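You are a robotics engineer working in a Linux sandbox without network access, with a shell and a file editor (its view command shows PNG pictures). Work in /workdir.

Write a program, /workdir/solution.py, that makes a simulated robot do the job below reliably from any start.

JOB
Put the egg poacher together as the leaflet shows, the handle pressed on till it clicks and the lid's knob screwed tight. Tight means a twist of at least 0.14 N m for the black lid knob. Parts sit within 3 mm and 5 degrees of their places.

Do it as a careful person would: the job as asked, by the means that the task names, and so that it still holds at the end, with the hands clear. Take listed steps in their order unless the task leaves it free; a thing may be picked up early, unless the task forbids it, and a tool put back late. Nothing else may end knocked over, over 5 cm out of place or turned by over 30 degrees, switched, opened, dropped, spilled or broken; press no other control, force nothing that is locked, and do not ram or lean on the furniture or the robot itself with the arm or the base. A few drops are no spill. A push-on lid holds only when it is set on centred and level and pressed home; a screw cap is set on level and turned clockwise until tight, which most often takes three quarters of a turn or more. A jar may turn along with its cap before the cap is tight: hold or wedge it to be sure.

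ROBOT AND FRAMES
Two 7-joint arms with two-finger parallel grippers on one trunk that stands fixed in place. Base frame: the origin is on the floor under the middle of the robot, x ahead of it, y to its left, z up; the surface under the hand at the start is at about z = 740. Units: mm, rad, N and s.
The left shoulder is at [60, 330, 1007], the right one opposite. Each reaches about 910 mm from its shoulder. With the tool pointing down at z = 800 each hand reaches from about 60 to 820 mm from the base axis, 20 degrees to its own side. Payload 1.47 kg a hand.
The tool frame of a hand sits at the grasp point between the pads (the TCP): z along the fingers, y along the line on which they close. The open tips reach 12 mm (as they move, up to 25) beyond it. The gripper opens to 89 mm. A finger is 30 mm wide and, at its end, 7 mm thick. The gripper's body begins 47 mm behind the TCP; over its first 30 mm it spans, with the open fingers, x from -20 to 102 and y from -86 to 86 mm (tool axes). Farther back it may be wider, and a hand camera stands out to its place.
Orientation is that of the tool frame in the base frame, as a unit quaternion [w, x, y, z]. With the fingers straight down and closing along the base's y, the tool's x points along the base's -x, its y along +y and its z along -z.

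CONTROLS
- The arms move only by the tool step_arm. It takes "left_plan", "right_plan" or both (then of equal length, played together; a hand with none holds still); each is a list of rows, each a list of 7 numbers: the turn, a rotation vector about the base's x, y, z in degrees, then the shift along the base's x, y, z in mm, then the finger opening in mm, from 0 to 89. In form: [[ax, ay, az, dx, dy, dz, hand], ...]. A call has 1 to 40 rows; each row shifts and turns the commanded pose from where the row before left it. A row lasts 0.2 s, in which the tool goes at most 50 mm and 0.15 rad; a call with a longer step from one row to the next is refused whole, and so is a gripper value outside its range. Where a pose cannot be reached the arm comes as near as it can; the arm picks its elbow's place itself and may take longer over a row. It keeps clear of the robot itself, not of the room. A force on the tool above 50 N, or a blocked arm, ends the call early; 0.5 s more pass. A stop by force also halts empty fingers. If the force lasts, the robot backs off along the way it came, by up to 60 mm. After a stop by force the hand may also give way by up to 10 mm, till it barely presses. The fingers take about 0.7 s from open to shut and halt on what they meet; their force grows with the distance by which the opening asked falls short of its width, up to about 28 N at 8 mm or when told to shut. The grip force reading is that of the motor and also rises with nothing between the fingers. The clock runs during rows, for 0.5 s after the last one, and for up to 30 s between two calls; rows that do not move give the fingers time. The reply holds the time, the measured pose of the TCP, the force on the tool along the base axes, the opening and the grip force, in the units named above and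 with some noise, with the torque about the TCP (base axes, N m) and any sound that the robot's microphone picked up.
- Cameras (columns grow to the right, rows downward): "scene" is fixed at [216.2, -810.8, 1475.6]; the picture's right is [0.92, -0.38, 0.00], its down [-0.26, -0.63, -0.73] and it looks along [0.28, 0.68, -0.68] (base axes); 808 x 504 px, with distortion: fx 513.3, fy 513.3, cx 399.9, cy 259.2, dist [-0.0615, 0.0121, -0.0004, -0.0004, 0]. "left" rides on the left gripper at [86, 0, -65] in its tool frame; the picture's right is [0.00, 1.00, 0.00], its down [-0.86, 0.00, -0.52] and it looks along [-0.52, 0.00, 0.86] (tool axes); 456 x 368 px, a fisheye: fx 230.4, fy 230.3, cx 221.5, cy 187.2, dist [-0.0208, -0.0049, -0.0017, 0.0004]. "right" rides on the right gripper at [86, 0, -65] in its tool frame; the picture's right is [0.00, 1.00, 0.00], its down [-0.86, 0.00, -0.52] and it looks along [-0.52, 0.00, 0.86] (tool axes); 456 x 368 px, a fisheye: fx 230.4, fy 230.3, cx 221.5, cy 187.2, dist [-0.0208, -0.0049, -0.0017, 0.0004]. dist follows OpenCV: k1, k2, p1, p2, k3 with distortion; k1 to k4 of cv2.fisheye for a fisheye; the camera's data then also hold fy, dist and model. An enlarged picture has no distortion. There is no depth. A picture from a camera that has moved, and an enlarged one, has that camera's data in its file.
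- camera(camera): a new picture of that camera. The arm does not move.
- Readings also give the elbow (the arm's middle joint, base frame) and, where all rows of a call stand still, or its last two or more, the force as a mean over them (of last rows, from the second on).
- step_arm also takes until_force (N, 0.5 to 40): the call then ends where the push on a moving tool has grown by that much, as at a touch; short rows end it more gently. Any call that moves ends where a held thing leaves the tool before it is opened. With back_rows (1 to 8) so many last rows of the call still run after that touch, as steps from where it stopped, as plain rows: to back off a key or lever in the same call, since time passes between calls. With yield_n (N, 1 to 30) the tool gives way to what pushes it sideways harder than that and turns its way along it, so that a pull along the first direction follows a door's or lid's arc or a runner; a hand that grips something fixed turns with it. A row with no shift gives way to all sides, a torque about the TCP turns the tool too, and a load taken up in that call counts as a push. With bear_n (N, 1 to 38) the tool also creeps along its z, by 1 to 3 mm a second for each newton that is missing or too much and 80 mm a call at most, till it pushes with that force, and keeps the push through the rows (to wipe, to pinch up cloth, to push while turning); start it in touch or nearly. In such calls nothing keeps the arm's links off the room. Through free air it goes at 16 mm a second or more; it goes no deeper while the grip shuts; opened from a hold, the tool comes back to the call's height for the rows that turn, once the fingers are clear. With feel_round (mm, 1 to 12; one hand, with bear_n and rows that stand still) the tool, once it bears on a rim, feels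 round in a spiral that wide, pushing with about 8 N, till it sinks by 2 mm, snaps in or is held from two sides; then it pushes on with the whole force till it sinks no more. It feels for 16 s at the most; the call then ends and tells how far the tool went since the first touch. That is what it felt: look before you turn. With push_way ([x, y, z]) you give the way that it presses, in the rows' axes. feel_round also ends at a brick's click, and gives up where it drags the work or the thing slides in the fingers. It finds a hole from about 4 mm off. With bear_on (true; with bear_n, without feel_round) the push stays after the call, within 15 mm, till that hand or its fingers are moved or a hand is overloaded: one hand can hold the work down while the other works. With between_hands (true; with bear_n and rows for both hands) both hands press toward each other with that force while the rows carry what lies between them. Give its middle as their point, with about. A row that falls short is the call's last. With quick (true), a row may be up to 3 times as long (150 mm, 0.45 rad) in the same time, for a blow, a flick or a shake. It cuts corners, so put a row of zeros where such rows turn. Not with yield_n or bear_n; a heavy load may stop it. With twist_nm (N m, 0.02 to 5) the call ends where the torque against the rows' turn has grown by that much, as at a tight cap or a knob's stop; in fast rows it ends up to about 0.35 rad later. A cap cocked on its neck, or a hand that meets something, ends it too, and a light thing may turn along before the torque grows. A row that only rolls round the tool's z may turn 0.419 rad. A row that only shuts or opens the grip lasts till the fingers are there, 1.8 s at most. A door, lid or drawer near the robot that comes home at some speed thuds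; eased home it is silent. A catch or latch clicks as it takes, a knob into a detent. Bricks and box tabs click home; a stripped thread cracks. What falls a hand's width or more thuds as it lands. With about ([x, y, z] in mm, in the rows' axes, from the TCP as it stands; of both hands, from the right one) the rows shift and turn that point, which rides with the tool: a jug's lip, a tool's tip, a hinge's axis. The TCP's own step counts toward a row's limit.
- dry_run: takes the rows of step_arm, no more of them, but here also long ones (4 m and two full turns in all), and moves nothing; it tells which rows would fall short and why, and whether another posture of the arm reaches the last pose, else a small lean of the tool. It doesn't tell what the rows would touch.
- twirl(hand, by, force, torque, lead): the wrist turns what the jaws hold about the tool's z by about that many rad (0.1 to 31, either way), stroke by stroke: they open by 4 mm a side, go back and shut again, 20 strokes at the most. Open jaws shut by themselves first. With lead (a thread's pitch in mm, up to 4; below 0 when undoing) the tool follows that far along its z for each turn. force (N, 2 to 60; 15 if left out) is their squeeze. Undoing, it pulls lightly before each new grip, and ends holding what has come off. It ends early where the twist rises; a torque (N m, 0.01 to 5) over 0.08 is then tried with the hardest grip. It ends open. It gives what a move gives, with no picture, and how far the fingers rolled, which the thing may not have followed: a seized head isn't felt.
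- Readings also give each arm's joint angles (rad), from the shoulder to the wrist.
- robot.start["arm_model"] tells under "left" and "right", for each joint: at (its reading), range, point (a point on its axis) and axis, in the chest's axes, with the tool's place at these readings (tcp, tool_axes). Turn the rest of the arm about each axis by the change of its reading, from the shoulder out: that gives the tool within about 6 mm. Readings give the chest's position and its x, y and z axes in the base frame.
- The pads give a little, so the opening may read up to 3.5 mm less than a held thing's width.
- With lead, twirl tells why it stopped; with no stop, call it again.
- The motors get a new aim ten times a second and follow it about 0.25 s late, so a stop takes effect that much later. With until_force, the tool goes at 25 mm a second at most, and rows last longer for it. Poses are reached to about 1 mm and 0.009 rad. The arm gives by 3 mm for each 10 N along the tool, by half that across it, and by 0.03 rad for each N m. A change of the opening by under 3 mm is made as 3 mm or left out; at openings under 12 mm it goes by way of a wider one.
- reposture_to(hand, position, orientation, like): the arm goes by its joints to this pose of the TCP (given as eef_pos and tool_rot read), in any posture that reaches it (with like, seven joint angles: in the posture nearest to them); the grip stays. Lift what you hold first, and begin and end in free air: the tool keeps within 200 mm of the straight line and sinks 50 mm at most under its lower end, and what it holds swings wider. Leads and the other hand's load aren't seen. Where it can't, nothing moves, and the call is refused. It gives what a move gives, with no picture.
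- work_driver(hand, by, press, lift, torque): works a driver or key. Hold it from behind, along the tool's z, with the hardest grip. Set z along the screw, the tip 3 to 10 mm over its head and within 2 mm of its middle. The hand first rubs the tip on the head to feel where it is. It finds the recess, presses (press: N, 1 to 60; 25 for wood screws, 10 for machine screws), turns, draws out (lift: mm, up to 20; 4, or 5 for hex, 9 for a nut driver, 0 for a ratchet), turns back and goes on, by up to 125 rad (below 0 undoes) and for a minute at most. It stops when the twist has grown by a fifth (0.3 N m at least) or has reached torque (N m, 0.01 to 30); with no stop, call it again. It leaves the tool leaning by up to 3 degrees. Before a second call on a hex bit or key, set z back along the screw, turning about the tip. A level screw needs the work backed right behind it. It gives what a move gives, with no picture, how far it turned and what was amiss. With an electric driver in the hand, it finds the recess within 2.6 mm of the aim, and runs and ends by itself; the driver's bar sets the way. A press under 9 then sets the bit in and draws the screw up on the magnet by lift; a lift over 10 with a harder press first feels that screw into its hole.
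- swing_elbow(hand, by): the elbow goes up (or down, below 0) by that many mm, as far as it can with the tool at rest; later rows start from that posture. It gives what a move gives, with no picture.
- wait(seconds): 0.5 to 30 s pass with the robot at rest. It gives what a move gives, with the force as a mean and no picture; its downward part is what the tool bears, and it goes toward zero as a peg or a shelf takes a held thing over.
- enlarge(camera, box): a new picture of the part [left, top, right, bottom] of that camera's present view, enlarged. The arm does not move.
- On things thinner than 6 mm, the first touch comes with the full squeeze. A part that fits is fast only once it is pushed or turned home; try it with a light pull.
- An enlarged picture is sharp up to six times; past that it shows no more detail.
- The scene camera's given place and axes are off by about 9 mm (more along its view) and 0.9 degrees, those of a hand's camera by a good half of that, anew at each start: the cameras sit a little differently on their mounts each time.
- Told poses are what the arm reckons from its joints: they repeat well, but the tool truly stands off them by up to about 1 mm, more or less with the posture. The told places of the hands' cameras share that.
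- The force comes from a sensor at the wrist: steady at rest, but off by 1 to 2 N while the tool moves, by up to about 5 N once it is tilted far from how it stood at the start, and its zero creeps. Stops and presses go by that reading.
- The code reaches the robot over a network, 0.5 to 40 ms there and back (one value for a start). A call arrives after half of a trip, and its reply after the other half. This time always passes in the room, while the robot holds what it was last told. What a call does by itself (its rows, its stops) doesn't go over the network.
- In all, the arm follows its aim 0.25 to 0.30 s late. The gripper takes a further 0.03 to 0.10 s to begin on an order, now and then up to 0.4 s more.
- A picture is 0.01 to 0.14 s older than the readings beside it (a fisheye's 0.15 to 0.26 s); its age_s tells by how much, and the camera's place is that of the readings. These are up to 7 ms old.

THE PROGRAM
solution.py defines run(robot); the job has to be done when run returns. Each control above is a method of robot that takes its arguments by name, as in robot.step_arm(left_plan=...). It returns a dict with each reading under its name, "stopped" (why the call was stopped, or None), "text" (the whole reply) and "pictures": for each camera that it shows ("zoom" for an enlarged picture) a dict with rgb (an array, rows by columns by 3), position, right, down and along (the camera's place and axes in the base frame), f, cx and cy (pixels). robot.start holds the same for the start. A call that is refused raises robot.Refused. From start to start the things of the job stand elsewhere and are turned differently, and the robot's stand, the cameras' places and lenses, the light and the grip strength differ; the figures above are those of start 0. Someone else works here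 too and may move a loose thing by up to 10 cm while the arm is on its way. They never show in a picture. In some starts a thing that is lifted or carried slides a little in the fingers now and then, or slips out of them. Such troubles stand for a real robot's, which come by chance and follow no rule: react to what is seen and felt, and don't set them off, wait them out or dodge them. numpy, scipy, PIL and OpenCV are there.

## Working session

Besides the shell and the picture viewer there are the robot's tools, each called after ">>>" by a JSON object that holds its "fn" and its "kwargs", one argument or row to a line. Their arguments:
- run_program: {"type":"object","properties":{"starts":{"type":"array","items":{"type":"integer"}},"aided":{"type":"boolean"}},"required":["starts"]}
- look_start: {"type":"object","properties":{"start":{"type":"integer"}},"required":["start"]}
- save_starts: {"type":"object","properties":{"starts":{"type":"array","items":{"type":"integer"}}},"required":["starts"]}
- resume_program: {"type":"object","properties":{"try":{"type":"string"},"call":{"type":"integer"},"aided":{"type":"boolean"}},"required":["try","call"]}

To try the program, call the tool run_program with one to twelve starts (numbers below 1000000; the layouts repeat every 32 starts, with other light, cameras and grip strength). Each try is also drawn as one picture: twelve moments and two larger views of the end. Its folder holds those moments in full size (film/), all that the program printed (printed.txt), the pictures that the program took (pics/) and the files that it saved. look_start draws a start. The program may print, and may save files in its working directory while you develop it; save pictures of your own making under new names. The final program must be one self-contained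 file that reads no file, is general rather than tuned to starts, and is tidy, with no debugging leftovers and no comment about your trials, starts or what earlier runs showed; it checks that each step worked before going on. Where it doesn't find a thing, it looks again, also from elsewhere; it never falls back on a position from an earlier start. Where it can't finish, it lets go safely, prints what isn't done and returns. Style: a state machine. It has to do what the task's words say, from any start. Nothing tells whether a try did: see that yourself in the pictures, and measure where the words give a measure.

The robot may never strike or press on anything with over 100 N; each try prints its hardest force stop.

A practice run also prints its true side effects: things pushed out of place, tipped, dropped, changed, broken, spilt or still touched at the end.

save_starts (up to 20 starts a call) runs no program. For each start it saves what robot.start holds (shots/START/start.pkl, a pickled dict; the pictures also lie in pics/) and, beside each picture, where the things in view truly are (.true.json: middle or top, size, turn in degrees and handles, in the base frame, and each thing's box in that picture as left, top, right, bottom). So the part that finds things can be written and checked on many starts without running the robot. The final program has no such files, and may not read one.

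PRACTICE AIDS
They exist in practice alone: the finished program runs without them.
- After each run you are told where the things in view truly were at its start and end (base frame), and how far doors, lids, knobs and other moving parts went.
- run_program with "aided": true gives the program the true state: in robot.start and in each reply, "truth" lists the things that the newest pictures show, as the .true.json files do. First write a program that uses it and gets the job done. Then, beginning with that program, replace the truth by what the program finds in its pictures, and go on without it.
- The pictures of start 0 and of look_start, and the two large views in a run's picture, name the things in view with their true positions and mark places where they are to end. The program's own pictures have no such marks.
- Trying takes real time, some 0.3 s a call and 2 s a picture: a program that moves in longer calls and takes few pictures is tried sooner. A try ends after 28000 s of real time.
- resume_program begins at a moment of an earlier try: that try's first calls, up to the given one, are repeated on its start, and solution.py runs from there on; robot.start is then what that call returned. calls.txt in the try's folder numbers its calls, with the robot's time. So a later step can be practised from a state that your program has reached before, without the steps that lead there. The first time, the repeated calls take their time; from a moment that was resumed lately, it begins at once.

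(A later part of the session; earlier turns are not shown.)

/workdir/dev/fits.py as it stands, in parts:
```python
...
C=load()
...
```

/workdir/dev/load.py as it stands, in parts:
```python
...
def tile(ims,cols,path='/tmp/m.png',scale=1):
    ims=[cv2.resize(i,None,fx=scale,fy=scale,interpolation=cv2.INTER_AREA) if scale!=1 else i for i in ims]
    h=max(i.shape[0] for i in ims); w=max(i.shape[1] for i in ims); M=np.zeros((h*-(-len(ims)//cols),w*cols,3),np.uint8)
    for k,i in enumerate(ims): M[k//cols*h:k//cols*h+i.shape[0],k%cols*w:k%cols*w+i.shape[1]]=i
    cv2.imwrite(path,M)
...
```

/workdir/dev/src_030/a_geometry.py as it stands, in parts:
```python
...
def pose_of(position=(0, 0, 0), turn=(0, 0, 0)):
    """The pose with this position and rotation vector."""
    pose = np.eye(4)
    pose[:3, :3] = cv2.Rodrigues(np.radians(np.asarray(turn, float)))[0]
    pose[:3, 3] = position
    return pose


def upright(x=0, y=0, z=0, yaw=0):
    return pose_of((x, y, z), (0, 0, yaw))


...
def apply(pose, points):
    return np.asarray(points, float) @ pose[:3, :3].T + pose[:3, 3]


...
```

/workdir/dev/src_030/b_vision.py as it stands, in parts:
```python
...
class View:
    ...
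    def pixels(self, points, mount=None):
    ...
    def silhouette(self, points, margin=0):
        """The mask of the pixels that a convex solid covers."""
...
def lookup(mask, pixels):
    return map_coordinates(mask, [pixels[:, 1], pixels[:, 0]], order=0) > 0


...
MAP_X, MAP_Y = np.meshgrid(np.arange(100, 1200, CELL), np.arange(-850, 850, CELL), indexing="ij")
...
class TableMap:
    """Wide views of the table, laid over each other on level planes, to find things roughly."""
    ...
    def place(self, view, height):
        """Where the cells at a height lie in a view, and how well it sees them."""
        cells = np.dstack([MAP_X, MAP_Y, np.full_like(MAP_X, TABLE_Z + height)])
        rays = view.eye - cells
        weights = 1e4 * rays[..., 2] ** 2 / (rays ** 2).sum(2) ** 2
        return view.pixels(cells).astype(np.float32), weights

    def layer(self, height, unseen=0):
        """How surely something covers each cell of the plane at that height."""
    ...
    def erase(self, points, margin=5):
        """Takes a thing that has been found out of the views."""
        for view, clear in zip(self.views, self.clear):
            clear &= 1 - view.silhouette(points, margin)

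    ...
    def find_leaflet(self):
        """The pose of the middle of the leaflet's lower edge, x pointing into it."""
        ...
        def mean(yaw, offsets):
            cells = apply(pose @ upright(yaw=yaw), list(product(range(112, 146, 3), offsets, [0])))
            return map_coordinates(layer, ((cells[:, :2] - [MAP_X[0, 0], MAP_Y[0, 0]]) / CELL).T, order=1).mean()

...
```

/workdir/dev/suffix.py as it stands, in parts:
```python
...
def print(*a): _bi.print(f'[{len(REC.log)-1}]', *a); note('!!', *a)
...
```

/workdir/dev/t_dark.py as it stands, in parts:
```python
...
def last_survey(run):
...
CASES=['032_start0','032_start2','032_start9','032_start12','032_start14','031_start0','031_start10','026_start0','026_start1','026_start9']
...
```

```bash
cd /workdir/dev && cat t_dark.py load.py x_hdrop.py && sed -n 80,200p suffix.py && cat fits.py && cat /tmp/mode.py
```

```text
import sys
from fits import *
def last_survey(run):
    log,F=getfits(run)
    cams={}
    for f in F:
        h=log[f['calls'][0]][1]['camera']; c=C.Camera(); c.mount=f['mount']; c.calibrated=True; cams[h]=c
    for h in('left','right'): cams.setdefault(h,C.Camera())
    end=max(int(l[1:l.index(']')]) for l in open(f'/workdir/runs/{run}/notes.txt') if '] map ' in l)
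    V=[v for v in views(C,log,cams) if 0<v.call<=end][-8:]
    T={t['name']+str(np.round(np.array(t['centre'])/8)):t for v in V for t in v.truth or []}
    return V,list(T.values())
CASES=['032_start0','032_start2','032_start9','032_start12','032_start14','031_start0','031_start10','026_start0','026_start1','026_start9']
if __name__=='__main__':
  ims=[]
  for run in CASES:
    V,T=last_survey(run); M=C.TableMap(V)
    cov=[]
    for view in V:
        light=cv2.GaussianBlur(view.channels['light'],(0,0),.8); green=cv2.GaussianBlur(view.channels['green'],(0,0),.8)/(light+10)
        px=M.place(view,0)[0][::4,::4].reshape(-1,2); px=px[C.lookup(view.clear,px)].astype(int); g,l=green[px[:,1],px[:,0]],light[px[:,1],px[:,0]]
        cov.append(np.clip((0.5-light/np.median(l[g>np.percentile(g,70)]))/.15,0,1))
    M.covered=cov
    L=[M.layer(h)**2*M.on_table for h in (70,45,15)]
    ims.append((np.dstack(L[::-1])[::-1,::-1]*255).astype(np.uint8)[120:380,130:560])
  tile(ims,4)
import glob,types,sys
def load(upto='z'):
    src=''.join(open(f).read() for f in sorted(glob.glob('/workdir/src/*.py')) if f.split('/')[-1][0]<=upto)
    open('/tmp/core_mod.py','w').write(src); sys.path.insert(0,'/tmp')
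    import importlib, core_mod; return importlib.reload(core_mod)
import pickle,cv2,numpy as np
def readlog(run):
    log=pickle.load(open(f'/workdir/runs/{run}/log.pkl','rb'))
    for _,_,r in log:
        for p in (r.get('pictures') or {}).values(): p['rgb']=cv2.imdecode(p['rgb'],1)
    return log
def views(C,log,cams=None):
    """list of (call, hand, View, truth)"""
    from scipy.spatial.transform import Rotation
    cams=cams or {h:C.Camera() for h in('left','right')}; out=[]; rd=None
    for i,(name,k,r) in enumerate(log):
        if 'left_eef_pos' in r: rd=r
        for key,p in (r.get('pictures') or {}).items():
            h=k.get('camera',key)
            if h=='scene': continue
            q=rd[h+'_tool_rot']; T=C.pose_of(rd[h+'_eef_pos']); T[:3,:3]=Rotation.from_quat([*q[1:],q[0]]).as_matrix()
            v=C.View(p,cams[h],T,rd[h+'_opening']); v.rgb=p['rgb']; v.call=i; v.hand=h; v.truth=r.get('truth'); out.append(v)
    return out
def tile(ims,cols,path='/tmp/m.png',scale=1):
    ims=[cv2.resize(i,None,fx=scale,fy=scale,interpolation=cv2.INTER_AREA) if scale!=1 else i for i in ims]
    h=max(i.shape[0] for i in ims); w=max(i.shape[1] for i in ims); M=np.zeros((h*-(-len(ims)//cols),w*cols,3),np.uint8)
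    for k,i in enumerate(ims): M[k//cols*h:k//cols*h+i.shape[0],k%cols*w:k%cols*w+i.shape[1]]=i
    cv2.imwrite(path,M)
def mapimg(M,z=10): return (np.dstack([M.layer(z),M.layer(z,1),M.layer(z)])[::-1,::-1]*255).astype(np.uint8)
def draw(C,v,items=(),reach=.8,label=''):
    im=(255*(v.rgb[...,::-1]/255)**.75).astype(np.uint8).copy()
    cs=cv2.findContours(v.clear,cv2.RETR_LIST,cv2.CHAIN_APPROX_NONE)[0]; cv2.drawContours(im,cs,-1,(255,128,0),1)
    for solids,pose in items:
        e=C.Edges(v,solids,pose,reach); off,found=e.peaks(); ok=found&(abs(off)<.35+.8/e.scale)
        for p,o in zip(e.pixels,ok): cv2.circle(im,(int(round(p[0]*8)),int(round(p[1]*8))),8,(0,255,255) if o else (0,0,255),-1,cv2.LINE_AA,3)
    im=im[::-1,::-1].copy(); cv2.putText(im,f'{v.call} {v.hand} {label}',(3,14),0,.5,(255,255,0),1); return im

# development only: lets parts fall on their way, to see how they land
_RNG = None
_carry = Handling.carry
def _c(self, hand, goal, height):
    global _RNG
    if _RNG is None: _RNG = np.random.default_rng(int(REC.start['pictures']['scene']['rgb'].sum()) + _SALT)
    kind = hand.load.kind
    if _LEFT.get(kind.name) and not kind.tipping and _RNG.uniform() < (0.7 if kind.name == 'cup' else 1) and 'stand_up' not in [f.name for f in _tb.extract_stack()]:
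        _LEFT[kind.name] -= 1
        for other in self.motion.hands:
            if other is not hand: self.motion.park(other)
        rec = []
        hand.move = lambda *goals, **k: rec.extend(hand.path(goals, 35))
        try: _carry(self, hand, goal, height)
        finally: del hand.move
        k = int(_RNG.integers(3, max(4, min(9, len(rec) - 1))))
        poses = [hand.pose, *rec[:k + 2]]; wide = float(min(89, kind.width + 34))
        rows = [[*map(float, turn_between(a, b)), *map(float, b[:3, 3] - a[:3, 3]), float(hand.asked_opening) if i < k else wide] for i, (a, b) in enumerate(zip(poses, poses[1:]))]
        hand.call('step_arm', **{hand.name + '_plan': rows}); hand.asked_opening = wide; hand.play([[0] * 6])
        raise Trouble(f'TEST {kind.name} {_LEFT[kind.name]}')
    return _carry(self, hand, goal, height)
Handling.carry = _c
MOST_REPEATS = 2
            except s._r.Refused as e:
                s.log.append((name, k, {'refused': str(e)})); raise
            s.log.append((name, k, s._strip(r)))
            if r.get('stopped') and 'asked' not in r['stopped']: note('   stop', r['stopped'])
            if r.get('heard'): note('   heard', r['heard'])
            for key in r:
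                if ('reach' in key or 'short' in key) and name != 'swing_elbow': note('   ', key, r[key])
            return r
        return call
def run(robot):
    global REC
    REC = _Rec(robot); t0 = _time.process_time()
    try: _run(REC)
    except Exception: _tb.print_exc(limit=-3); _tb.print_exc(file=_NOTES)
    finally:
        print('end; cpu', round(_time.process_time() - t0)); _pickle.dump(REC.log, open('log.pkl', 'wb')); _pickle.dump(_FITS, open('fits.pkl', 'wb')); _NOTES.close()
"""fits.py RUN:i,j,k [RUN:..] [-c cols] [-s scale] : overlays of recorded fits -> /tmp/m.png"""
from load import *
import sys
C=load()
def getfits(run):
    log=readlog(run); F=pickle.load(open(f'/workdir/runs/{run}/fits.pkl','rb')); return log,F
def view_of(log,call,mount):
    from scipy.spatial.transform import Rotation
    name,k,r=log[call]; h=k['camera']; rd=next(x[2] for x in log[call::-1] if 'left_eef_pos' in x[2])
    cam=C.Camera(); cam.mount=mount; cam.calibrated=True
    H=C.Hand(None,h,rd); H.camera=cam; p=list(r['pictures'].values())[0]
    v=H.view(p); v.rgb=p['rgb']; v.call=call; v.hand=h; v.truth=r.get('truth'); return v
def unpack(log,f): return [view_of(log,c,f['mount']) for c in f['calls']],[C.Solid(**s) for s in f['solids']]
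if __name__=='__main__':
    a=sys.argv[1:]; cols=4; scale=1; raw=False
    if '-c' in a: i=a.index('-c'); cols=int(a[i+1]); del a[i:i+2]
    if '-s' in a: i=a.index('-s'); scale=float(a[i+1]); del a[i:i+2]
    if '-r' in a: a.remove('-r'); raw=True
    ims=[]
    for spec in a:
        run,ids=spec.split(':'); log,F=getfits(run)
        for i in ids.split(','):
            f=F[int(i)]; vs,solids=unpack(log,f)
            ims+=[draw(C,v,[] if raw else [(solids,f['pose'])],label=f"{run[4:]} #{i} {f['who']} {f['q']:.2f}") for v in vs]
    tile(ims,cols,scale=scale)
_SALT = 5; _LEFT = {'cup': 4, 'knob': 2, 'rack': 1, 'lid': 1}
```

```bash
cd /workdir/dev && cat slips.py; python3 slips.py '../runs/0[0-3]*' 2>&1 | tail -40
```

```text
"""slips.py RUNGLOB: what happened at each slip"""
import pickle,glob,sys,numpy as np,os
np.set_printoptions(precision=0,suppress=True,linewidth=200)
for d in sorted(sum([glob.glob('/workdir/runs/'+g) for g in sys.argv[1:]],[])):
    if not os.path.exists(d+'/log.pkl') or 'left the tool' not in open(d+'/printed.txt').read(): continue
    log=pickle.load(open(d+'/log.pkl','rb'))
    for i,(n,k,r) in enumerate(log):
        if r.get('stopped') and 'left the tool' in r['stopped']:
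            h='left' if '(left' in r['stopped'] else 'right'
            j=max(j for j in range(i) if log[j][0]=='step_arm' and h+'_plan' in log[j][1] and len(log[j][1][h+'_plan'])==1 and not any(log[j][1][h+'_plan'][0][:6]))
            prev=next(x[2] for x in log[i-1::-1] if 'time_s' in x[2] and h+'_eef_pos' in x[2])
            rows=np.array(k[h+'_plan']); row=int(r['stopped'].split('row ')[1].split()[0]) if 'row ' in r['stopped'] else len(rows)
            print(d.split('/')[-1],i,h,'t',r['time_s'],'since grip',round(r['time_s']-log[j][2]['time_s'],1),'grip at',np.array(log[j][2][h+'_eef_pos']),'w',log[j][2][h+'_opening'],'now',np.array(r[h+'_eef_pos']),'op',r[h+'_opening'],'row',row,'/',len(rows),rows[row-1][:6], r.get('heard'))
            p=np.array(r[h+'_eef_pos'][:2]); w=log[j][2][h+'_opening']
            key='rack' if w<20 else 'cup' if w>60 else 'knob' if w>33 else None
            for x in log[i+1:i+40]:
                T=[t for t in x[2].get('truth') or [] if x[2].get('pictures') and (key in t['name'] and (key!='cup' or 'rack' not in t['name']) if key else 'handle' in t['name'] or 'glass' in t['name'])]
                T=[t for t in T if np.linalg.norm(t['centre'][:2]-p)<170]
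                if T:
                    t=min(T,key=lambda t:np.linalg.norm(t['centre'][:2]-p)); print('     ->',t['name'],np.array(t['centre']),'tilt',t['tilt'],'off',np.array(t['centre'][:2])-p); break
022_start2 276 right t 460.8 since grip 3.9 grip at [ 726. -357.  776.] w 37.5 now [ 678. -265.  907.] op 30.8 row 6 / 12 [  0.  -0.   1. -15.  28.  -0.] thud
     -> black lid knob [ 838. -300.  756.] tilt 68 off [160. -35.]
022_start65 115 right t 205.6 since grip 1.7 grip at [ 533. -331.  772.] w 15.9 now [ 532. -330.  834.] op 3.6 row 7 / 7 [0. 0. 0. 0. 0. 0.] None
     -> cup rack [ 533. -328.  756.] tilt 0 off [1. 2.]
024_start7 428 left t 724.3 since grip 1.5 grip at [792. 220. 778.] w 69.5 now [792. 220. 840.] op 65.5 row 6 / 7 [0. 0. 0. 0. 0. 0.] None
     -> black poaching cup [805. 230. 761.] tilt 0 off [13. 10.]
025_start5 143 right t 254.6 since grip 1.8 grip at [324. 276. 779.] w 72.0 now [324. 277. 840.] op 65.5 row 7 / 7 [0. 0. 0. 0. 0. 0.] None
     -> black poaching cup [283. 287. 761.] tilt 0 off [-41.  10.]
025_start7 257 right t 453.8 since grip 9.9 grip at [ 455. -328.  778.] w 72.0 now [ 578. -135.  806.] op 66.5 row 16 / 29 [ 0.  0.  0.  0.  0. -1.] None
     -> black poaching cup [ 577. -134.  781.] tilt 0 off [-1.  1.]
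025_start7 400 left t 694.9 since grip 1.9 grip at [792. 221. 778.] w 69.5 now [792. 221. 840.] op 65.5 row 7 / 7 [0. 0. 0. 0. 0. 0.] None
     -> black poaching cup [793. 184. 761.] tilt 0 off [  1. -37.]
025_start7 608 left t 1049.8 since grip 12.4 grip at [569.  27. 837.] w 25.5 now [402.  88. 807.] op 19.5 row 18 / 29 [ 0.  0.  0.  0.  0. -1.] None
     -> glass poacher lid [401.  88. 766.] tilt 0 off [-1. -0.]
027_start10 115 right t 219.2 since grip 1.3 grip at [ 527. -427.  772.] w 16.0 now [ 527. -427.  829.] op 10.5 row 5 / 7 [ 0.  0.  0.  0.  0. 12.] None
     -> cup rack [ 527. -426.  756.] tilt 0 off [-0.  1.]
029_start100 71 right t 126.6 since grip 1.6 grip at [ 495. -533.  769.] w 26.0 now [ 494. -533.  831.] op 20.0 row 7 / 7 [0. 0. 0. 0. 0. 0.] None
     -> clip-on pan handle [ 435. -506.  749.] tilt 0 off [-60.  27.]
029_start100 111 right t 196.6 since grip 1.6 grip at [ 500. -529.  768.] w 26.0 now [ 499. -530.  830.] op 20.5 row 6 / 7 [0. 0. 0. 0. 0. 0.] None
     -> clip-on pan handle [ 441. -508.  749.] tilt 0 off [-58.  22.]
029_start100 254 left t 447.0 since grip 3.6 grip at [636. 494. 778.] w 71.9 now [635. 377. 865.] op 65.1 row 5 / 12 [ -0.  -0.  -4.  -0. -33.  -0.] None
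     -> black poaching cup [556. 407. 753.] tilt 166 off [-79.  30.]
029_start96 72 right t 126.7 since grip 1.5 grip at [ 576. -546.  768.] w 26.1 now [ 576. -546.  831.] op 20.0 row 6 / 7 [0. 0. 0. 0. 0. 0.] None
     -> clip-on pan handle [ 520. -515.  749.] tilt 0 off [-56.  31.]
030_start104 251 left t 422.8 since grip 1.5 grip at [534. 214. 796.] w 25.6 now [534. 215. 853.] op 20.4 row 5 / 7 [ 0.  0.  0.  0.  0. 12.] None
     -> glass poacher lid [536. 215. 766.] tilt 0 off [2. 0.]
030_start105 69 right t 123.7 since grip 1.4 grip at [ 493. -497.  769.] w 25.9 now [ 492. -498.  824.] op 19.6 row 5 / 7 [ 0.  0. -0.  0.  0. 12.] None
     -> clip-on pan handle [ 559. -513.  749.] tilt 0 off [ 66. -15.]
030_start105 326 left t 558.1 since grip 1.5 grip at [598. 182. 799.] w 25.5 now [598. 182. 861.] op 19.6 row 6 / 7 [0. 0. 0. 0. 0. 0.] None
     -> glass poacher lid [597. 182. 766.] tilt 0 off [-1. -0.]
030_start105 392 right t 663.9 since grip 3.9 grip at [ 738. -441.  777.] w 37.4 now [ 721. -375.  908.] op 31.4 row 6 / 12 [-0. -0.  4. -8. 32. -0.] thud
     -> black lid knob [ 740. -440.  754.] tilt 0 off [ 19. -65.]
030_start108 239 left t 420.6 since grip 2.0 grip at [870. 411. 776.] w 71.9 now [870. 411. 837.] op 65.2 row 7 / 7 [0. 0. 0. 0. 0. 0.] None
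     -> black poaching cup [865. 435. 761.] tilt 0 off [-5. 24.]
032_start14 109 right t 190.5 since grip 1.7 grip at [ 677. -344.  768.] w 26.1 now [ 677. -344.  831.] op 20.0 row 7 / 7 [0. 0. 0. 0. 0. 0.] None
     -> clip-on pan handle [ 697. -401.  749.] tilt 0 off [ 20. -57.]
032_start2 114 right t 213.0 since grip 1.5 grip at [ 511. -347.  771.] w 16.1 now [ 511. -346.  833.] op 8.7 row 6 / 7 [0. 0. 0. 0. 0. 0.] None
     -> cup rack [ 511. -344.  756.] tilt 0 off [0. 2.]
032_start5 72 right t 127.5 since grip 3.8 grip at [ 449. -483.  769.] w 25.9 now [ 535. -335.  841.] op 19.9 row 7 / 12 [ 0. -0.  0. 17. 29.  2.] None
     -> clip-on pan handle [ 530. -435.  749.] tilt 0 off [  -5. -100.]
```

```bash
cd /workdir/dev && cat > t_blob.py <<'EOF'
from t_dark import *
from scipy import ndimage as ni
import time
np.set_printoptions(precision=0,suppress=True,linewidth=200)
def blackmaps(M,V,thr=0.6,soft=.15):
    cov=[]
    for view in V:
        light=cv2.GaussianBlur(view.channels['light'],(0,0),.8); green=cv2.GaussianBlur(view.channels['green'],(0,0),.8)/(light+10)
        px=M.place(view,0)[0][::4,::4].reshape(-1,2); px=px[C.lookup(view.clear,px)].astype(int); g,l=green[px[:,1],px[:,0]],light[px[:,1],px[:,0]]
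        cov.append(np.clip((thr-light/np.median(l[g>np.percentile(g,70)]))/soft,0,1))
    return cov
if __name__=='__main__':
  ims=[]
  for run in sys.argv[1:] or CASES:
    V,T=last_survey(run); M=C.TableMap(V); M.find_leaflet()
    M.covered=blackmaps(M,V,.7)
    t0=time.time(); H=np.arange(5,110,5)
    S=np.array([M.layer(h)*M.on_table for h in H])
    lab,n=ni.label(S>.8)
    print(run,'time',round(time.time()-t0,1))
    sizes=np.bincount(lab.ravel())
    for k in np.argsort(-sizes)[1:12]:
        if sizes[k]<40: break
        z,i,j=np.nonzero(lab==k); P=np.c_[C.MAP_X[i,j],C.MAP_Y[i,j],740+H[z]]
        c=P.mean(0); u,s,vt=np.linalg.svd(P-c,full_matrices=False); s=s/np.sqrt(len(P))
        t=min(T,key=lambda t:np.linalg.norm(t['centre']-c))
        print('   vol',round(sizes[k]*2.5*2.5*5/1000),c,s,'|',t['name'],np.array(t['centre'])-c,t['tilt'])
    top=((S>.8)*H[:,None,None]).max(0); ims.append(cv2.applyColorMap((top*2.3).astype(np.uint8),cv2.COLORMAP_TURBO)[::-1,::-1][120:400,130:560])
  tile(ims,4)
EOF
python3 t_blob.py
```

```text
032_start0 time 3.1
   vol 2965 [228.   1. 814.] [235.  26.  13.] | black poaching cup [319. -32. -33.] 0
   vol 567 [574. -62. 797.] [41. 26. 17.] | black poaching cup [ 24. -22.  -4.] 30
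   vol 454 [ 847. -627.  801.] [58. 29.  7.] | black lid knob [-207.  214.  -47.] 0
   vol 425 [ 536. -638.  804.] [149.  32.   8.] | black lid knob [104. 225. -50.] 0
   vol 257 [ 737. -187.  795.] [51. 23. 12.] | clip-on pan handle [-8.  1.  4.] 0
   vol 228 [607.  23. 788.] [27. 15. 14.] | black poaching cup [-1. -3. -7.] 0
   vol 45 [ 639. -411.  765.] [15.  9.  8.] | black lid knob [  1.  -2. -11.] 0
   vol 17 [ 576. -126.  753.] [19.  8.  4.] | black poaching cup [22. 42. 40.] 30
   vol 14 [602. -37. 811.] [22.  5.  3.] | cup rack [ -2.   3. -14.] 0
   vol 11 [609. -18. 832.] [11.  7.  4.] | cup rack [ -9. -16. -35.] 0
   vol 10 [669. -36. 800.] [32. 10.  5.] | steel poaching pan [-54. -16. -28.] 0
032_start2 time 3.1
   vol 3165 [226.   3. 813.] [240.  27.  14.] | black poaching cup [300. -81. -32.] 0
   vol 576 [ 469. -691.  796.] [174.  32.   9.] | black lid knob [257. 334. -42.] 0
   vol 511 [ 840. -672.  800.] [62. 34.  6.] | black lid knob [-114.  315.  -46.] 0
   vol 282 [ 580. -133.  799.] [27. 18. 15.] | black poaching cup [ -3.  -1. -18.] 0
   vol 257 [525. -77. 798.] [25. 20. 19.] | black poaching cup [  1.  -1. -17.] 0
   vol 230 [585. -26. 787.] [27. 15. 14.] | black poaching cup [-1. -1. -6.] 0
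   vol 203 [526. 114. 786.] [23. 15. 14.] | black poaching cup [-1.  1.  3.] 5
   vol 198 [ 714. -225.  797.] [50. 16.  6.] | clip-on pan handle [ 0. -1.  2.] 0
   vol 41 [ 724. -355.  762.] [14.  9.  8.] | black lid knob [ 2. -2. -8.] 0
   vol 36 [ 258. -709.  834.] [20.  8.  7.] | black lid knob [468. 352. -80.] 0
   vol 33 [708. 541. 818.] [24. 12.  3.] | glass poacher lid [-143. -386.  -52.] 0
032_start9 time 3.1
   vol 1621 [268.   4. 822.] [212.  20.  12.] | glass poacher lid [330. 177. -56.] 0
   vol 1200 [ 628. -687.  801.] [245.  33.  12.] | black lid knob [111. 246. -47.] 0
   vol 246 [ 778. -248.  795.] [50. 20.  8.] | clip-on pan handle [-6.  6.  4.] 0
   vol 234 [736. 408. 776.] [26. 16. 14.] | black poaching cup [  1.   5. -15.] 0
   vol 228 [534. 277. 777.] [24. 17. 14.] | black poaching cup [ -7.  -1. -10.] 19
   vol 208 [852. 219. 770.] [22. 16. 14.] | black poaching cup [ 2. -1. -9.] 0
   vol 203 [765.  85. 770.] [20. 16. 15.] | black poaching cup [-0. -1. -9.] 0
   vol 47 [ 736. -439.  766.] [17.  9.  8.] | black lid knob [  3.  -2. -12.] 0
   vol 16 [749. 527. 834.] [35. 10.  2.] | black poaching cup [ -12. -114.  -73.] 0
   vol 12 [574. -75. 788.] [14.  7.  3.] | cup rack [ 72. -13.   9.] 0
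   vol 7 [647. -88. 800.] [13.  4.  3.] | cup rack [-1.  0. -3.] 0
032_start12 time 3.2
   vol 2181 [272. -16. 821.] [213.  22.  13.] | clip-on pan handle [155.  45. -22.] 0
   vol 795 [ 699. -584.  795.] [171.  34.  14.] | black lid knob [ 51. 320. -41.] 0
   vol 316 [858. 402. 783.] [41. 17. 12.] | black poaching cup [ 19.  12. -22.] 0
   vol 264 [717. 436. 777.] [29. 17. 14.] | black poaching cup [  3.   8. -16.] 0
   vol 227 [576. 373. 774.] [25. 16. 15.] | black poaching cup [-2.  2. -7.] 18
   vol 186 [802. 267. 769.] [22. 16. 15.] | black poaching cup [-1. -0. -8.] 0
   vol 114 [ 353. -562.  773.] [47. 26.  2.] | black lid knob [397. 298. -19.] 0
   vol 79 [443.  32. 794.] [52.  9.  5.] | clip-on pan handle [-16.  -3.   5.] 0
   vol 37 [ 750. -263.  761.] [12.  9.  8.] | black lid knob [-0. -1. -7.] 0
   vol 16 [573. -10. 794.] [18. 10.  4.] | steel poaching pan [ 30.  39. -22.] 0
   vol 11 [773. 281. 821.] [14.  6.  4.] | black poaching cup [ 28. -14. -60.] 0
032_start14 time 3.0
   vol 3673 [234. -26. 812.] [236.  29.  16.] | black poaching cup [292.  98. -31.] 0
   vol 642 [ 686. -541.  798.] [160.  31.  11.] | black lid knob [-47. 415. -42.] 70
   vol 571 [560.  99. 789.] [43. 26. 17.] | black poaching cup [23. 25. -8.] 0
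   vol 308 [633.  72. 800.] [28. 20. 16.] | black poaching cup [-1. -1. -7.] 26
   vol 195 [718. -75. 800.] [49. 17.  7.] | clip-on pan handle [-3.  0. -1.] 0
   vol 131 [ 320. -542.  795.] [34. 30.  6.] | black lid knob [319. 416. -39.] 70
   vol 31 [ 640. -125.  759.] [11.  9.  8.] | black lid knob [-1. -1. -3.] 70
   vol 29 [572.  19. 804.] [23. 12.  4.] | steel poaching pan [ 24.  34. -32.] 0
   vol 15 [567.  46. 836.] [12.  8.  5.] | cup rack [ 14.  25. -39.] 0
   vol 13 [584. 169. 762.] [16. 11.  2.] | black poaching cup [ -1. -45.  19.] 0
   vol 12 [673.  31. 762.] [17. 10.  3.] | black poaching cup [-41.  40.  31.] 26
031_start0 time 3.1
   vol 3094 [225.   1. 813.] [232.  27.  14.] | glass poacher lid [285. 211. -47.] 0
   vol 468 [ 625. -645.  800.] [138.  28.   7.] | black lid knob [ 14. 233. -46.] 0
   vol 247 [470. 412. 782.] [29. 15. 14.] | black poaching cup [ -8.  -2. -21.] 0
   vol 239 [645. 399. 781.] [27. 15. 14.] | black poaching cup [ -2.  -6. -20.] 0
   vol 186 [712. 114. 770.] [20. 16. 15.] | black poaching cup [ 2. -4. -9.] 0
   vol 180 [717. 270. 772.] [20. 16. 14.] | black poaching cup [  1.  -9. -11.] 0
   vol 177 [ 649. -276.  767.] [46. 18.  6.] | clip-on pan handle [ -2.   2. -15.] 2
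   vol 116 [ 921. -629.  801.] [46. 13.  6.] | black lid knob [-282.  217.  -47.] 0
   vol 102 [527. -24. 801.] [27. 19.  9.] | steel poaching pan [ 87. -29. -29.] 0
   vol 46 [ 638. -409.  766.] [16.  9.  8.] | black lid knob [  1.  -3. -12.] 0
   vol 25 [ 384. -599.  832.] [21.  7.  5.] | black lid knob [255. 187. -78.] 0
031_start10 time 3.1
   vol 1476 [267.   4. 824.] [217.  19.  11.] | glass poacher lid [292. 135. -58.] 0
   vol 560 [ 560. -688.  803.] [157.  28.  10.] | clip-on pan handle [-37. 204. -51.] 0
   vol 261 [744. 367. 779.] [27. 16. 15.] | black poaching cup [  2.  -4. -18.] 0
   vol 245 [458. 369. 777.] [27. 16. 14.] | black poaching cup [ -8.  -2. -16.] 0
   vol 203 [ 779. -130.  771.] [21. 16. 14.] | black poaching cup [  3.   2. -10.] 0
   vol 194 [778. 181. 769.] [20. 16. 15.] | black poaching cup [ 3. -7. -8.] 0
   vol 111 [ 959. -668.  802.] [49.  9.  6.] | black lid knob [-270.  284.  -48.] 0
   vol 104 [ 532. -476.  760.] [54. 12.  6.] | clip-on pan handle [-9. -8. -8.] 0
   vol 100 [ 507. -131.  793.] [33. 24.  7.] | steel poaching pan [ 46. -25. -21.] 0
   vol 91 [748. 547. 808.] [33. 23.  3.] | black poaching cup [  -2. -184.  -47.] 0
   vol 44 [ 687. -383.  765.] [16.  9.  8.] | black lid knob [  2.  -1. -11.] 0
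026_start0 time 3.0
   vol 3188 [231.   5. 812.] [228.  30.  15.] | glass poacher lid [279. 207. -46.] 0
   vol 850 [ 575. -636.  798.] [130.  34.   6.] | black lid knob [ 65. 223. -44.] 0
   vol 255 [647. 397. 779.] [28. 16. 14.] | black poaching cup [ -4.  -4. -18.] 0
   vol 236 [470. 410. 780.] [30. 15. 13.] | black poaching cup [ -8.   0. -19.] 0
   vol 210 [717. 270. 778.] [24. 16. 14.] | black poaching cup [  1.  -9. -17.] 0
   vol 197 [ 214. -542.  831.] [53. 14.  8.] | black lid knob [426. 129. -77.] 0
   vol 193 [712. 113. 771.] [20. 16. 15.] | black poaching cup [  2.  -3. -10.] 0
   vol 176 [ 725. -192.  780.] [49. 13.  7.] | clip-on pan handle [ 1. -4.  2.] 30
   vol 139 [ 879. -613.  775.] [54. 29.  2.] | black lid knob [-239.  200.  -21.] 0
   vol 117 [527. -28. 797.] [28. 22. 10.] | steel poaching pan [ 87. -25. -25.] 0
   vol 44 [ 641. -409.  764.] [16.  9.  8.] | black lid knob [ -1.  -4. -10.] 0
026_start1 time 3.0
   vol 2842 [227. -25. 814.] [223.  27.  14.] | steel poaching pan [369. -22. -42.] 0
   vol 998 [ 687. -642.  804.] [218.  31.   9.] | cup rack [-154.  311.  -48.] 0
   vol 222 [ 710. -214.  780.] [47. 17. 11.] | clip-on pan handle [-5. 17.  1.] 90
   vol 215 [713.  42. 776.] [22. 16. 15.] | black poaching cup [  1.   7. -15.] 0
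   vol 183 [638. 480. 773.] [26. 14. 13.] | black poaching cup [  3.  13. -12.] 0
   vol 174 [481. 462. 774.] [26. 15. 11.] | black poaching cup [ -7.  11. -13.] 0
   vol 156 [736. 334. 771.] [22. 17. 12.] | black poaching cup [  2.   5. -10.] 0
   vol 73 [512. -27. 803.] [26. 18.  8.] | steel poaching pan [ 84. -20. -31.] 0
   vol 12 [960. 208. 788.] [44.  5.  1.] | black poaching cup [-222.  131.  -27.] 0
   vol 11 [ 556. -118.  752.] [29.  6.  4.] | steel poaching pan [40. 71. 20.] 0
   vol 4 [ 534. -330.  760.] [10.  3.  3.] | cup rack [-1. -1. -4.] 0
026_start9 time 3.1
   vol 2304 [271.  25. 819.] [219.  23.  13.] | glass poacher lid [327. 156. -53.] 0
   vol 1006 [ 526. -685.  799.] [149.  35.  11.] | black lid knob [213. 244. -45.] 0
   vol 254 [550. 388. 783.] [28. 16. 14.] | black poaching cup [-11.   1. -22.] 0
   vol 252 [728. 408. 782.] [28. 15. 14.] | black poaching cup [  9.   5. -21.] 0
   vol 206 [ 768. -240.  779.] [47. 14.  8.] | clip-on pan handle [ 2. -2.  2.] 22
   vol 191 [843. 222. 768.] [22. 16. 14.] | black poaching cup [11. -4. -7.] 0
   vol 189 [ 911. -648.  784.] [63. 38.  2.] | black lid knob [-172.  207.  -30.] 0
   vol 149 [758.  88. 768.] [18. 15. 14.] | black poaching cup [ 7. -4. -7.] 0
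   vol 61 [574. -71. 798.] [29. 20.  5.] | steel poaching pan [ 87. -36. -26.] 0
   vol 51 [ 737. -438.  765.] [18.  9.  8.] | black lid knob [  2.  -3. -11.] 0
   vol 31 [285. 419. 802.] [37.  6.  4.] | black poaching cup [254. -30. -41.] 0
```

View /tmp/m.png

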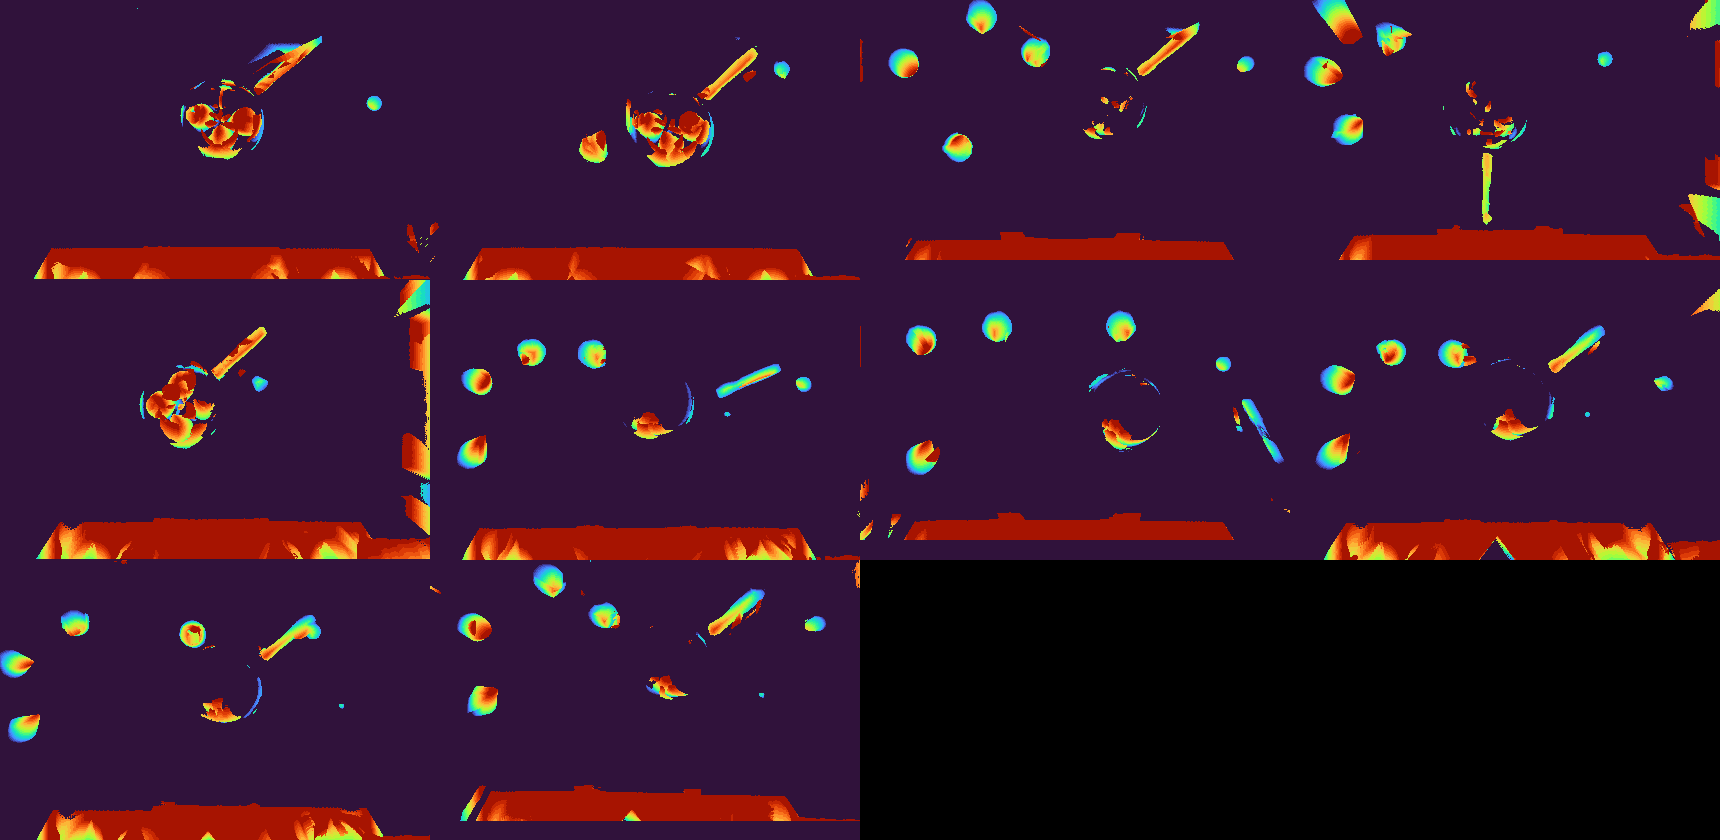

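```bash
cd /workdir/dev && cat > t_blob2.py <<'EOF'
from t_blob import *
KN={'poaching pan':C.PAN,'glass':C.LID,'rack':C.RACK,'handle':C.HANDLE,'poaching cup':C.CUP,'knob':C.KNOB}
def kind_of(t): return next(k for n,k in KN.items() if n in t['name'])
def tpose(t):
    k=kind_of(t); c=[{'pan':23.4,'handle':68.7}.get(k.name,0),0,{'pan':32,'handle':9,'rack':16,'cup':21.6,'lid':26.7,'knob':14}[k.name]]
    return C.upright(*t['centre'],t['yaw'])@C.pose_of(-np.array(c))
ims=[]
thr,vote,mode=float(sys.argv[1]),float(sys.argv[2]),sys.argv[3]
for run in CASES:
    V,T=last_survey(run); M=C.TableMap(V); M.find_leaflet(); T=[t for t in T if 'leaflet' not in t['name']]
    M.covered=blackmaps(M,V,thr)
    for view, clear in zip(M.views, M.clear):
        table = M.place(view, 0)[0][M.on_table > 0].astype(np.int32)
        clear &= cv2.fillConvexPoly(0 * clear, cv2.convexHull(table), 1)
    want=C.CUP if run.startswith('032') else C.HANDLE
    lost=[t for t in T if kind_of(t) is want and (want is C.HANDLE or t['tilt']>3)]
    for t in T:
        k=kind_of(t)
        if k in (C.CUP,C.KNOB,C.HANDLE) and not any(t is l for l in lost):
            P=C.apply(tpose(t),k.points)
            if mode=='erase': M.erase(P,5)
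            else:
                for v,c in zip(V,M.covered): c*=1-v.silhouette(P,5)
    H=np.arange(5,110,5)
    S=np.array([M.layer(h)*M.on_table for h in H])
    lab,n=ni.label(S>vote)
    print(run)
    sizes=np.bincount(lab.ravel())
    for k in np.argsort(-sizes)[1:5]:
        if sizes[k]<400: break
        z,i,j=np.nonzero(lab==k); P=np.c_[C.MAP_X[i,j],C.MAP_Y[i,j],740+H[z]]
        c=P.mean(0); u,s,vt=np.linalg.svd(P-c,full_matrices=False); s=s/np.sqrt(len(P))
        t=min(lost or T,key=lambda t:np.linalg.norm(t['centre']-c))
        print('   vol',round(sizes[k]*2.5*2.5*5/1000),c,s,'|',np.array(t['centre'])-c,t['tilt'])
    top=((S>vote)*H[:,None,None]).max(0); ims.append(cv2.applyColorMap((top*2.3).astype(np.uint8),cv2.COLORMAP_TURBO)[::-1,::-1][120:400,130:560])
tile(ims,4)
EOF
(python3 t_blob2.py 0.62 0.8 erase > /tmp/a.txt &  python3 t_blob2.py 0.62 0.65 zero > /tmp/b.txt; wait); cat /tmp/a.txt; echo ------; cat /tmp/b.txt
```

```text
032_start0
   vol 450 [588. -58. 802.] [38. 29. 24.] | [ 10. -26.  -9.] 30
032_start2
   vol 139 [524. 114. 790.] [20. 14. 13.] | [ 1.  1. -1.] 5
   vol 70 [525. -84. 821.] [35. 22. 11.] | [  0. 199. -32.] 5
   vol 38 [ 606. -117.  828.] [13. 10.  8.] | [-81. 232. -39.] 5
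   vol 20 [586.  17. 758.] [16. 12.  4.] | [-61.  98.  31.] 5
032_start9
   vol 212 [534. 277. 776.] [24. 16. 14.] | [-7. -1. -9.] 19
032_start12
   vol 207 [575. 373. 774.] [24. 16. 14.] | [-1.  2. -7.] 18
032_start14
   vol 298 [631.  77. 793.] [28. 23. 15.] | [ 1. -6. -0.] 26
   vol 48 [529.  94. 824.] [20. 18.  8.] | [ 54.  30. -27.] 13
   vol 17 [513.  29. 816.] [21. 12.  2.] | [ 70.  95. -19.] 13
   vol 16 [572.  79. 790.] [35. 10.  9.] | [11. 45.  7.] 13
031_start0
   vol 125 [ 647. -269.  760.] [47. 12.  6.] | [ 0. -5. -8.] 2
031_start10
   vol 40 [ 504. -131.  784.] [33. 15.  5.] | [  19. -353.  -32.] 0
   vol 16 [ 586. -447.  756.] [11.  7.  6.] | [-63. -37.  -4.] 0
026_start0
   vol 154 [ 726. -193.  779.] [49. 13.  6.] | [ 0. -3.  3.] 30
026_start1
   vol 156 [ 708. -205.  787.] [44. 20.  6.] | [-3.  8. -6.] 90
   vol 40 [245. -58. 793.] [44. 26.  1.] | [ 460. -139.  -12.] 90
026_start9
   vol 182 [ 768. -240.  779.] [47. 13.  7.] | [ 2. -2.  2.] 22
   vol 15 [574. -73. 790.] [29. 10.  3.] | [ 196. -169.   -9.] 22
------
032_start0
   vol 374 [590. -93. 794.] [28. 23. 19.] | [ 3.  4. 11.] 22
032_start2
   vol 242 [528. 111. 794.] [27. 16. 14.] | [-3.  4. -5.] 5
032_start9
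   vol 274 [532. 277. 785.] [29. 16. 15.] | [ -5.  -1. -18.] 19
   vol 39 [580. -84. 792.] [23. 14.  6.] | [-53. 360. -25.] 19
   vol 21 [562. -81. 810.] [24. 17.  2.] | [-35. 357. -43.] 19
032_start12
   vol 271 [573. 368. 781.] [30. 17. 14.] | [  1.   7. -14.] 18
   vol 55 [551.   9. 807.] [38. 21.  8.] | [ 23. 366. -40.] 18
   vol 46 [576. -19. 790.] [29. 13.  4.] | [ -2. 394. -23.] 18
   vol 40 [582.  69. 804.] [25. 12.  4.] | [ -8. 306. -37.] 18
032_start14
   vol 302 [636.  66. 795.] [29. 17. 15.] | [-4.  5. -2.] 26
   vol 37 [568.  20. 795.] [26. 14.  5.] | [64. 51. -2.] 26
   vol 35 [509.  18. 800.] [24. 19.  3.] | [ 74. 106.  -3.] 13
   vol 30 [684.  53. 791.] [30. 14.  3.] | [-52.  18.   2.] 26
031_start0
   vol 188 [ 646. -271.  769.] [46. 19.  6.] | [  1.  -3. -17.] 2
   vol 38 [523. -29. 778.] [27. 18.  5.] | [ 124. -245.  -26.] 2
031_start10
   vol 107 [ 505. -132.  793.] [33. 23. 10.] | [  18. -352.  -41.] 0
   vol 39 [ 576. -452.  758.] [17. 10.  6.] | [-53. -32.  -6.] 0
   vol 25 [647. -78. 759.] [19. 11.  4.] | [-124. -406.   -7.] 0
026_start0
   vol 281 [ 729. -205.  791.] [48. 26.  7.] | [-3.  9. -9.] 30
   vol 82 [523. -29. 788.] [28. 23.  9.] | [ 203. -167.   -6.] 30
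026_start1
   vol 197 [ 700. -193.  790.] [46. 23.  7.] | [ 5. -4. -9.] 90
   vol 41 [246. -58. 794.] [44. 25.  1.] | [ 459. -139.  -13.] 90
   vol 14 [503. -31. 774.] [15. 11.  3.] | [ 202. -166.    7.] 90
026_start9
   vol 397 [ 769. -248.  792.] [44. 30.  8.] | [  1.   6. -11.] 22
   vol 63 [576. -73. 795.] [29. 19.  6.] | [ 194. -169.  -14.] 22
```

```bash
cd /workdir/dev && cat > tmp_e.py <<'EOF'
from t_blob import *
ims=[]
for run in ('031_start10','026_start1','026_start9','032_start0'):
    V,T=last_survey(run); t=next(t for t in T if ('handle' in t['name'] if run<'032' else t['tilt']>20 and 'cup' in t['name']))
    M=C.TableMap(V); B=blackmaps(M,V,1,1)
    for v,b in list(zip(V,B))[(1 if run>'032' else 4):][:4]:
        p=v.pixels(np.array([t['centre']]))[0].astype(int)
        im=cv2.getRectSubPix(v.rgb[...,::-1].copy(),(130,130),tuple(map(float,p))); r=cv2.getRectSubPix(1-b,(3,3),tuple(map(float,p))).mean()
        im=cv2.resize(im,None,fx=2.5,fy=2.5,interpolation=cv2.INTER_CUBIC); cv2.putText(im,f'{run} {r:.2f}',(3,14),0,.5,(0,255,255),1); ims.append(im)
tile(ims,4)
EOF
python3 tmp_e.py
```

```text
(no output)
```

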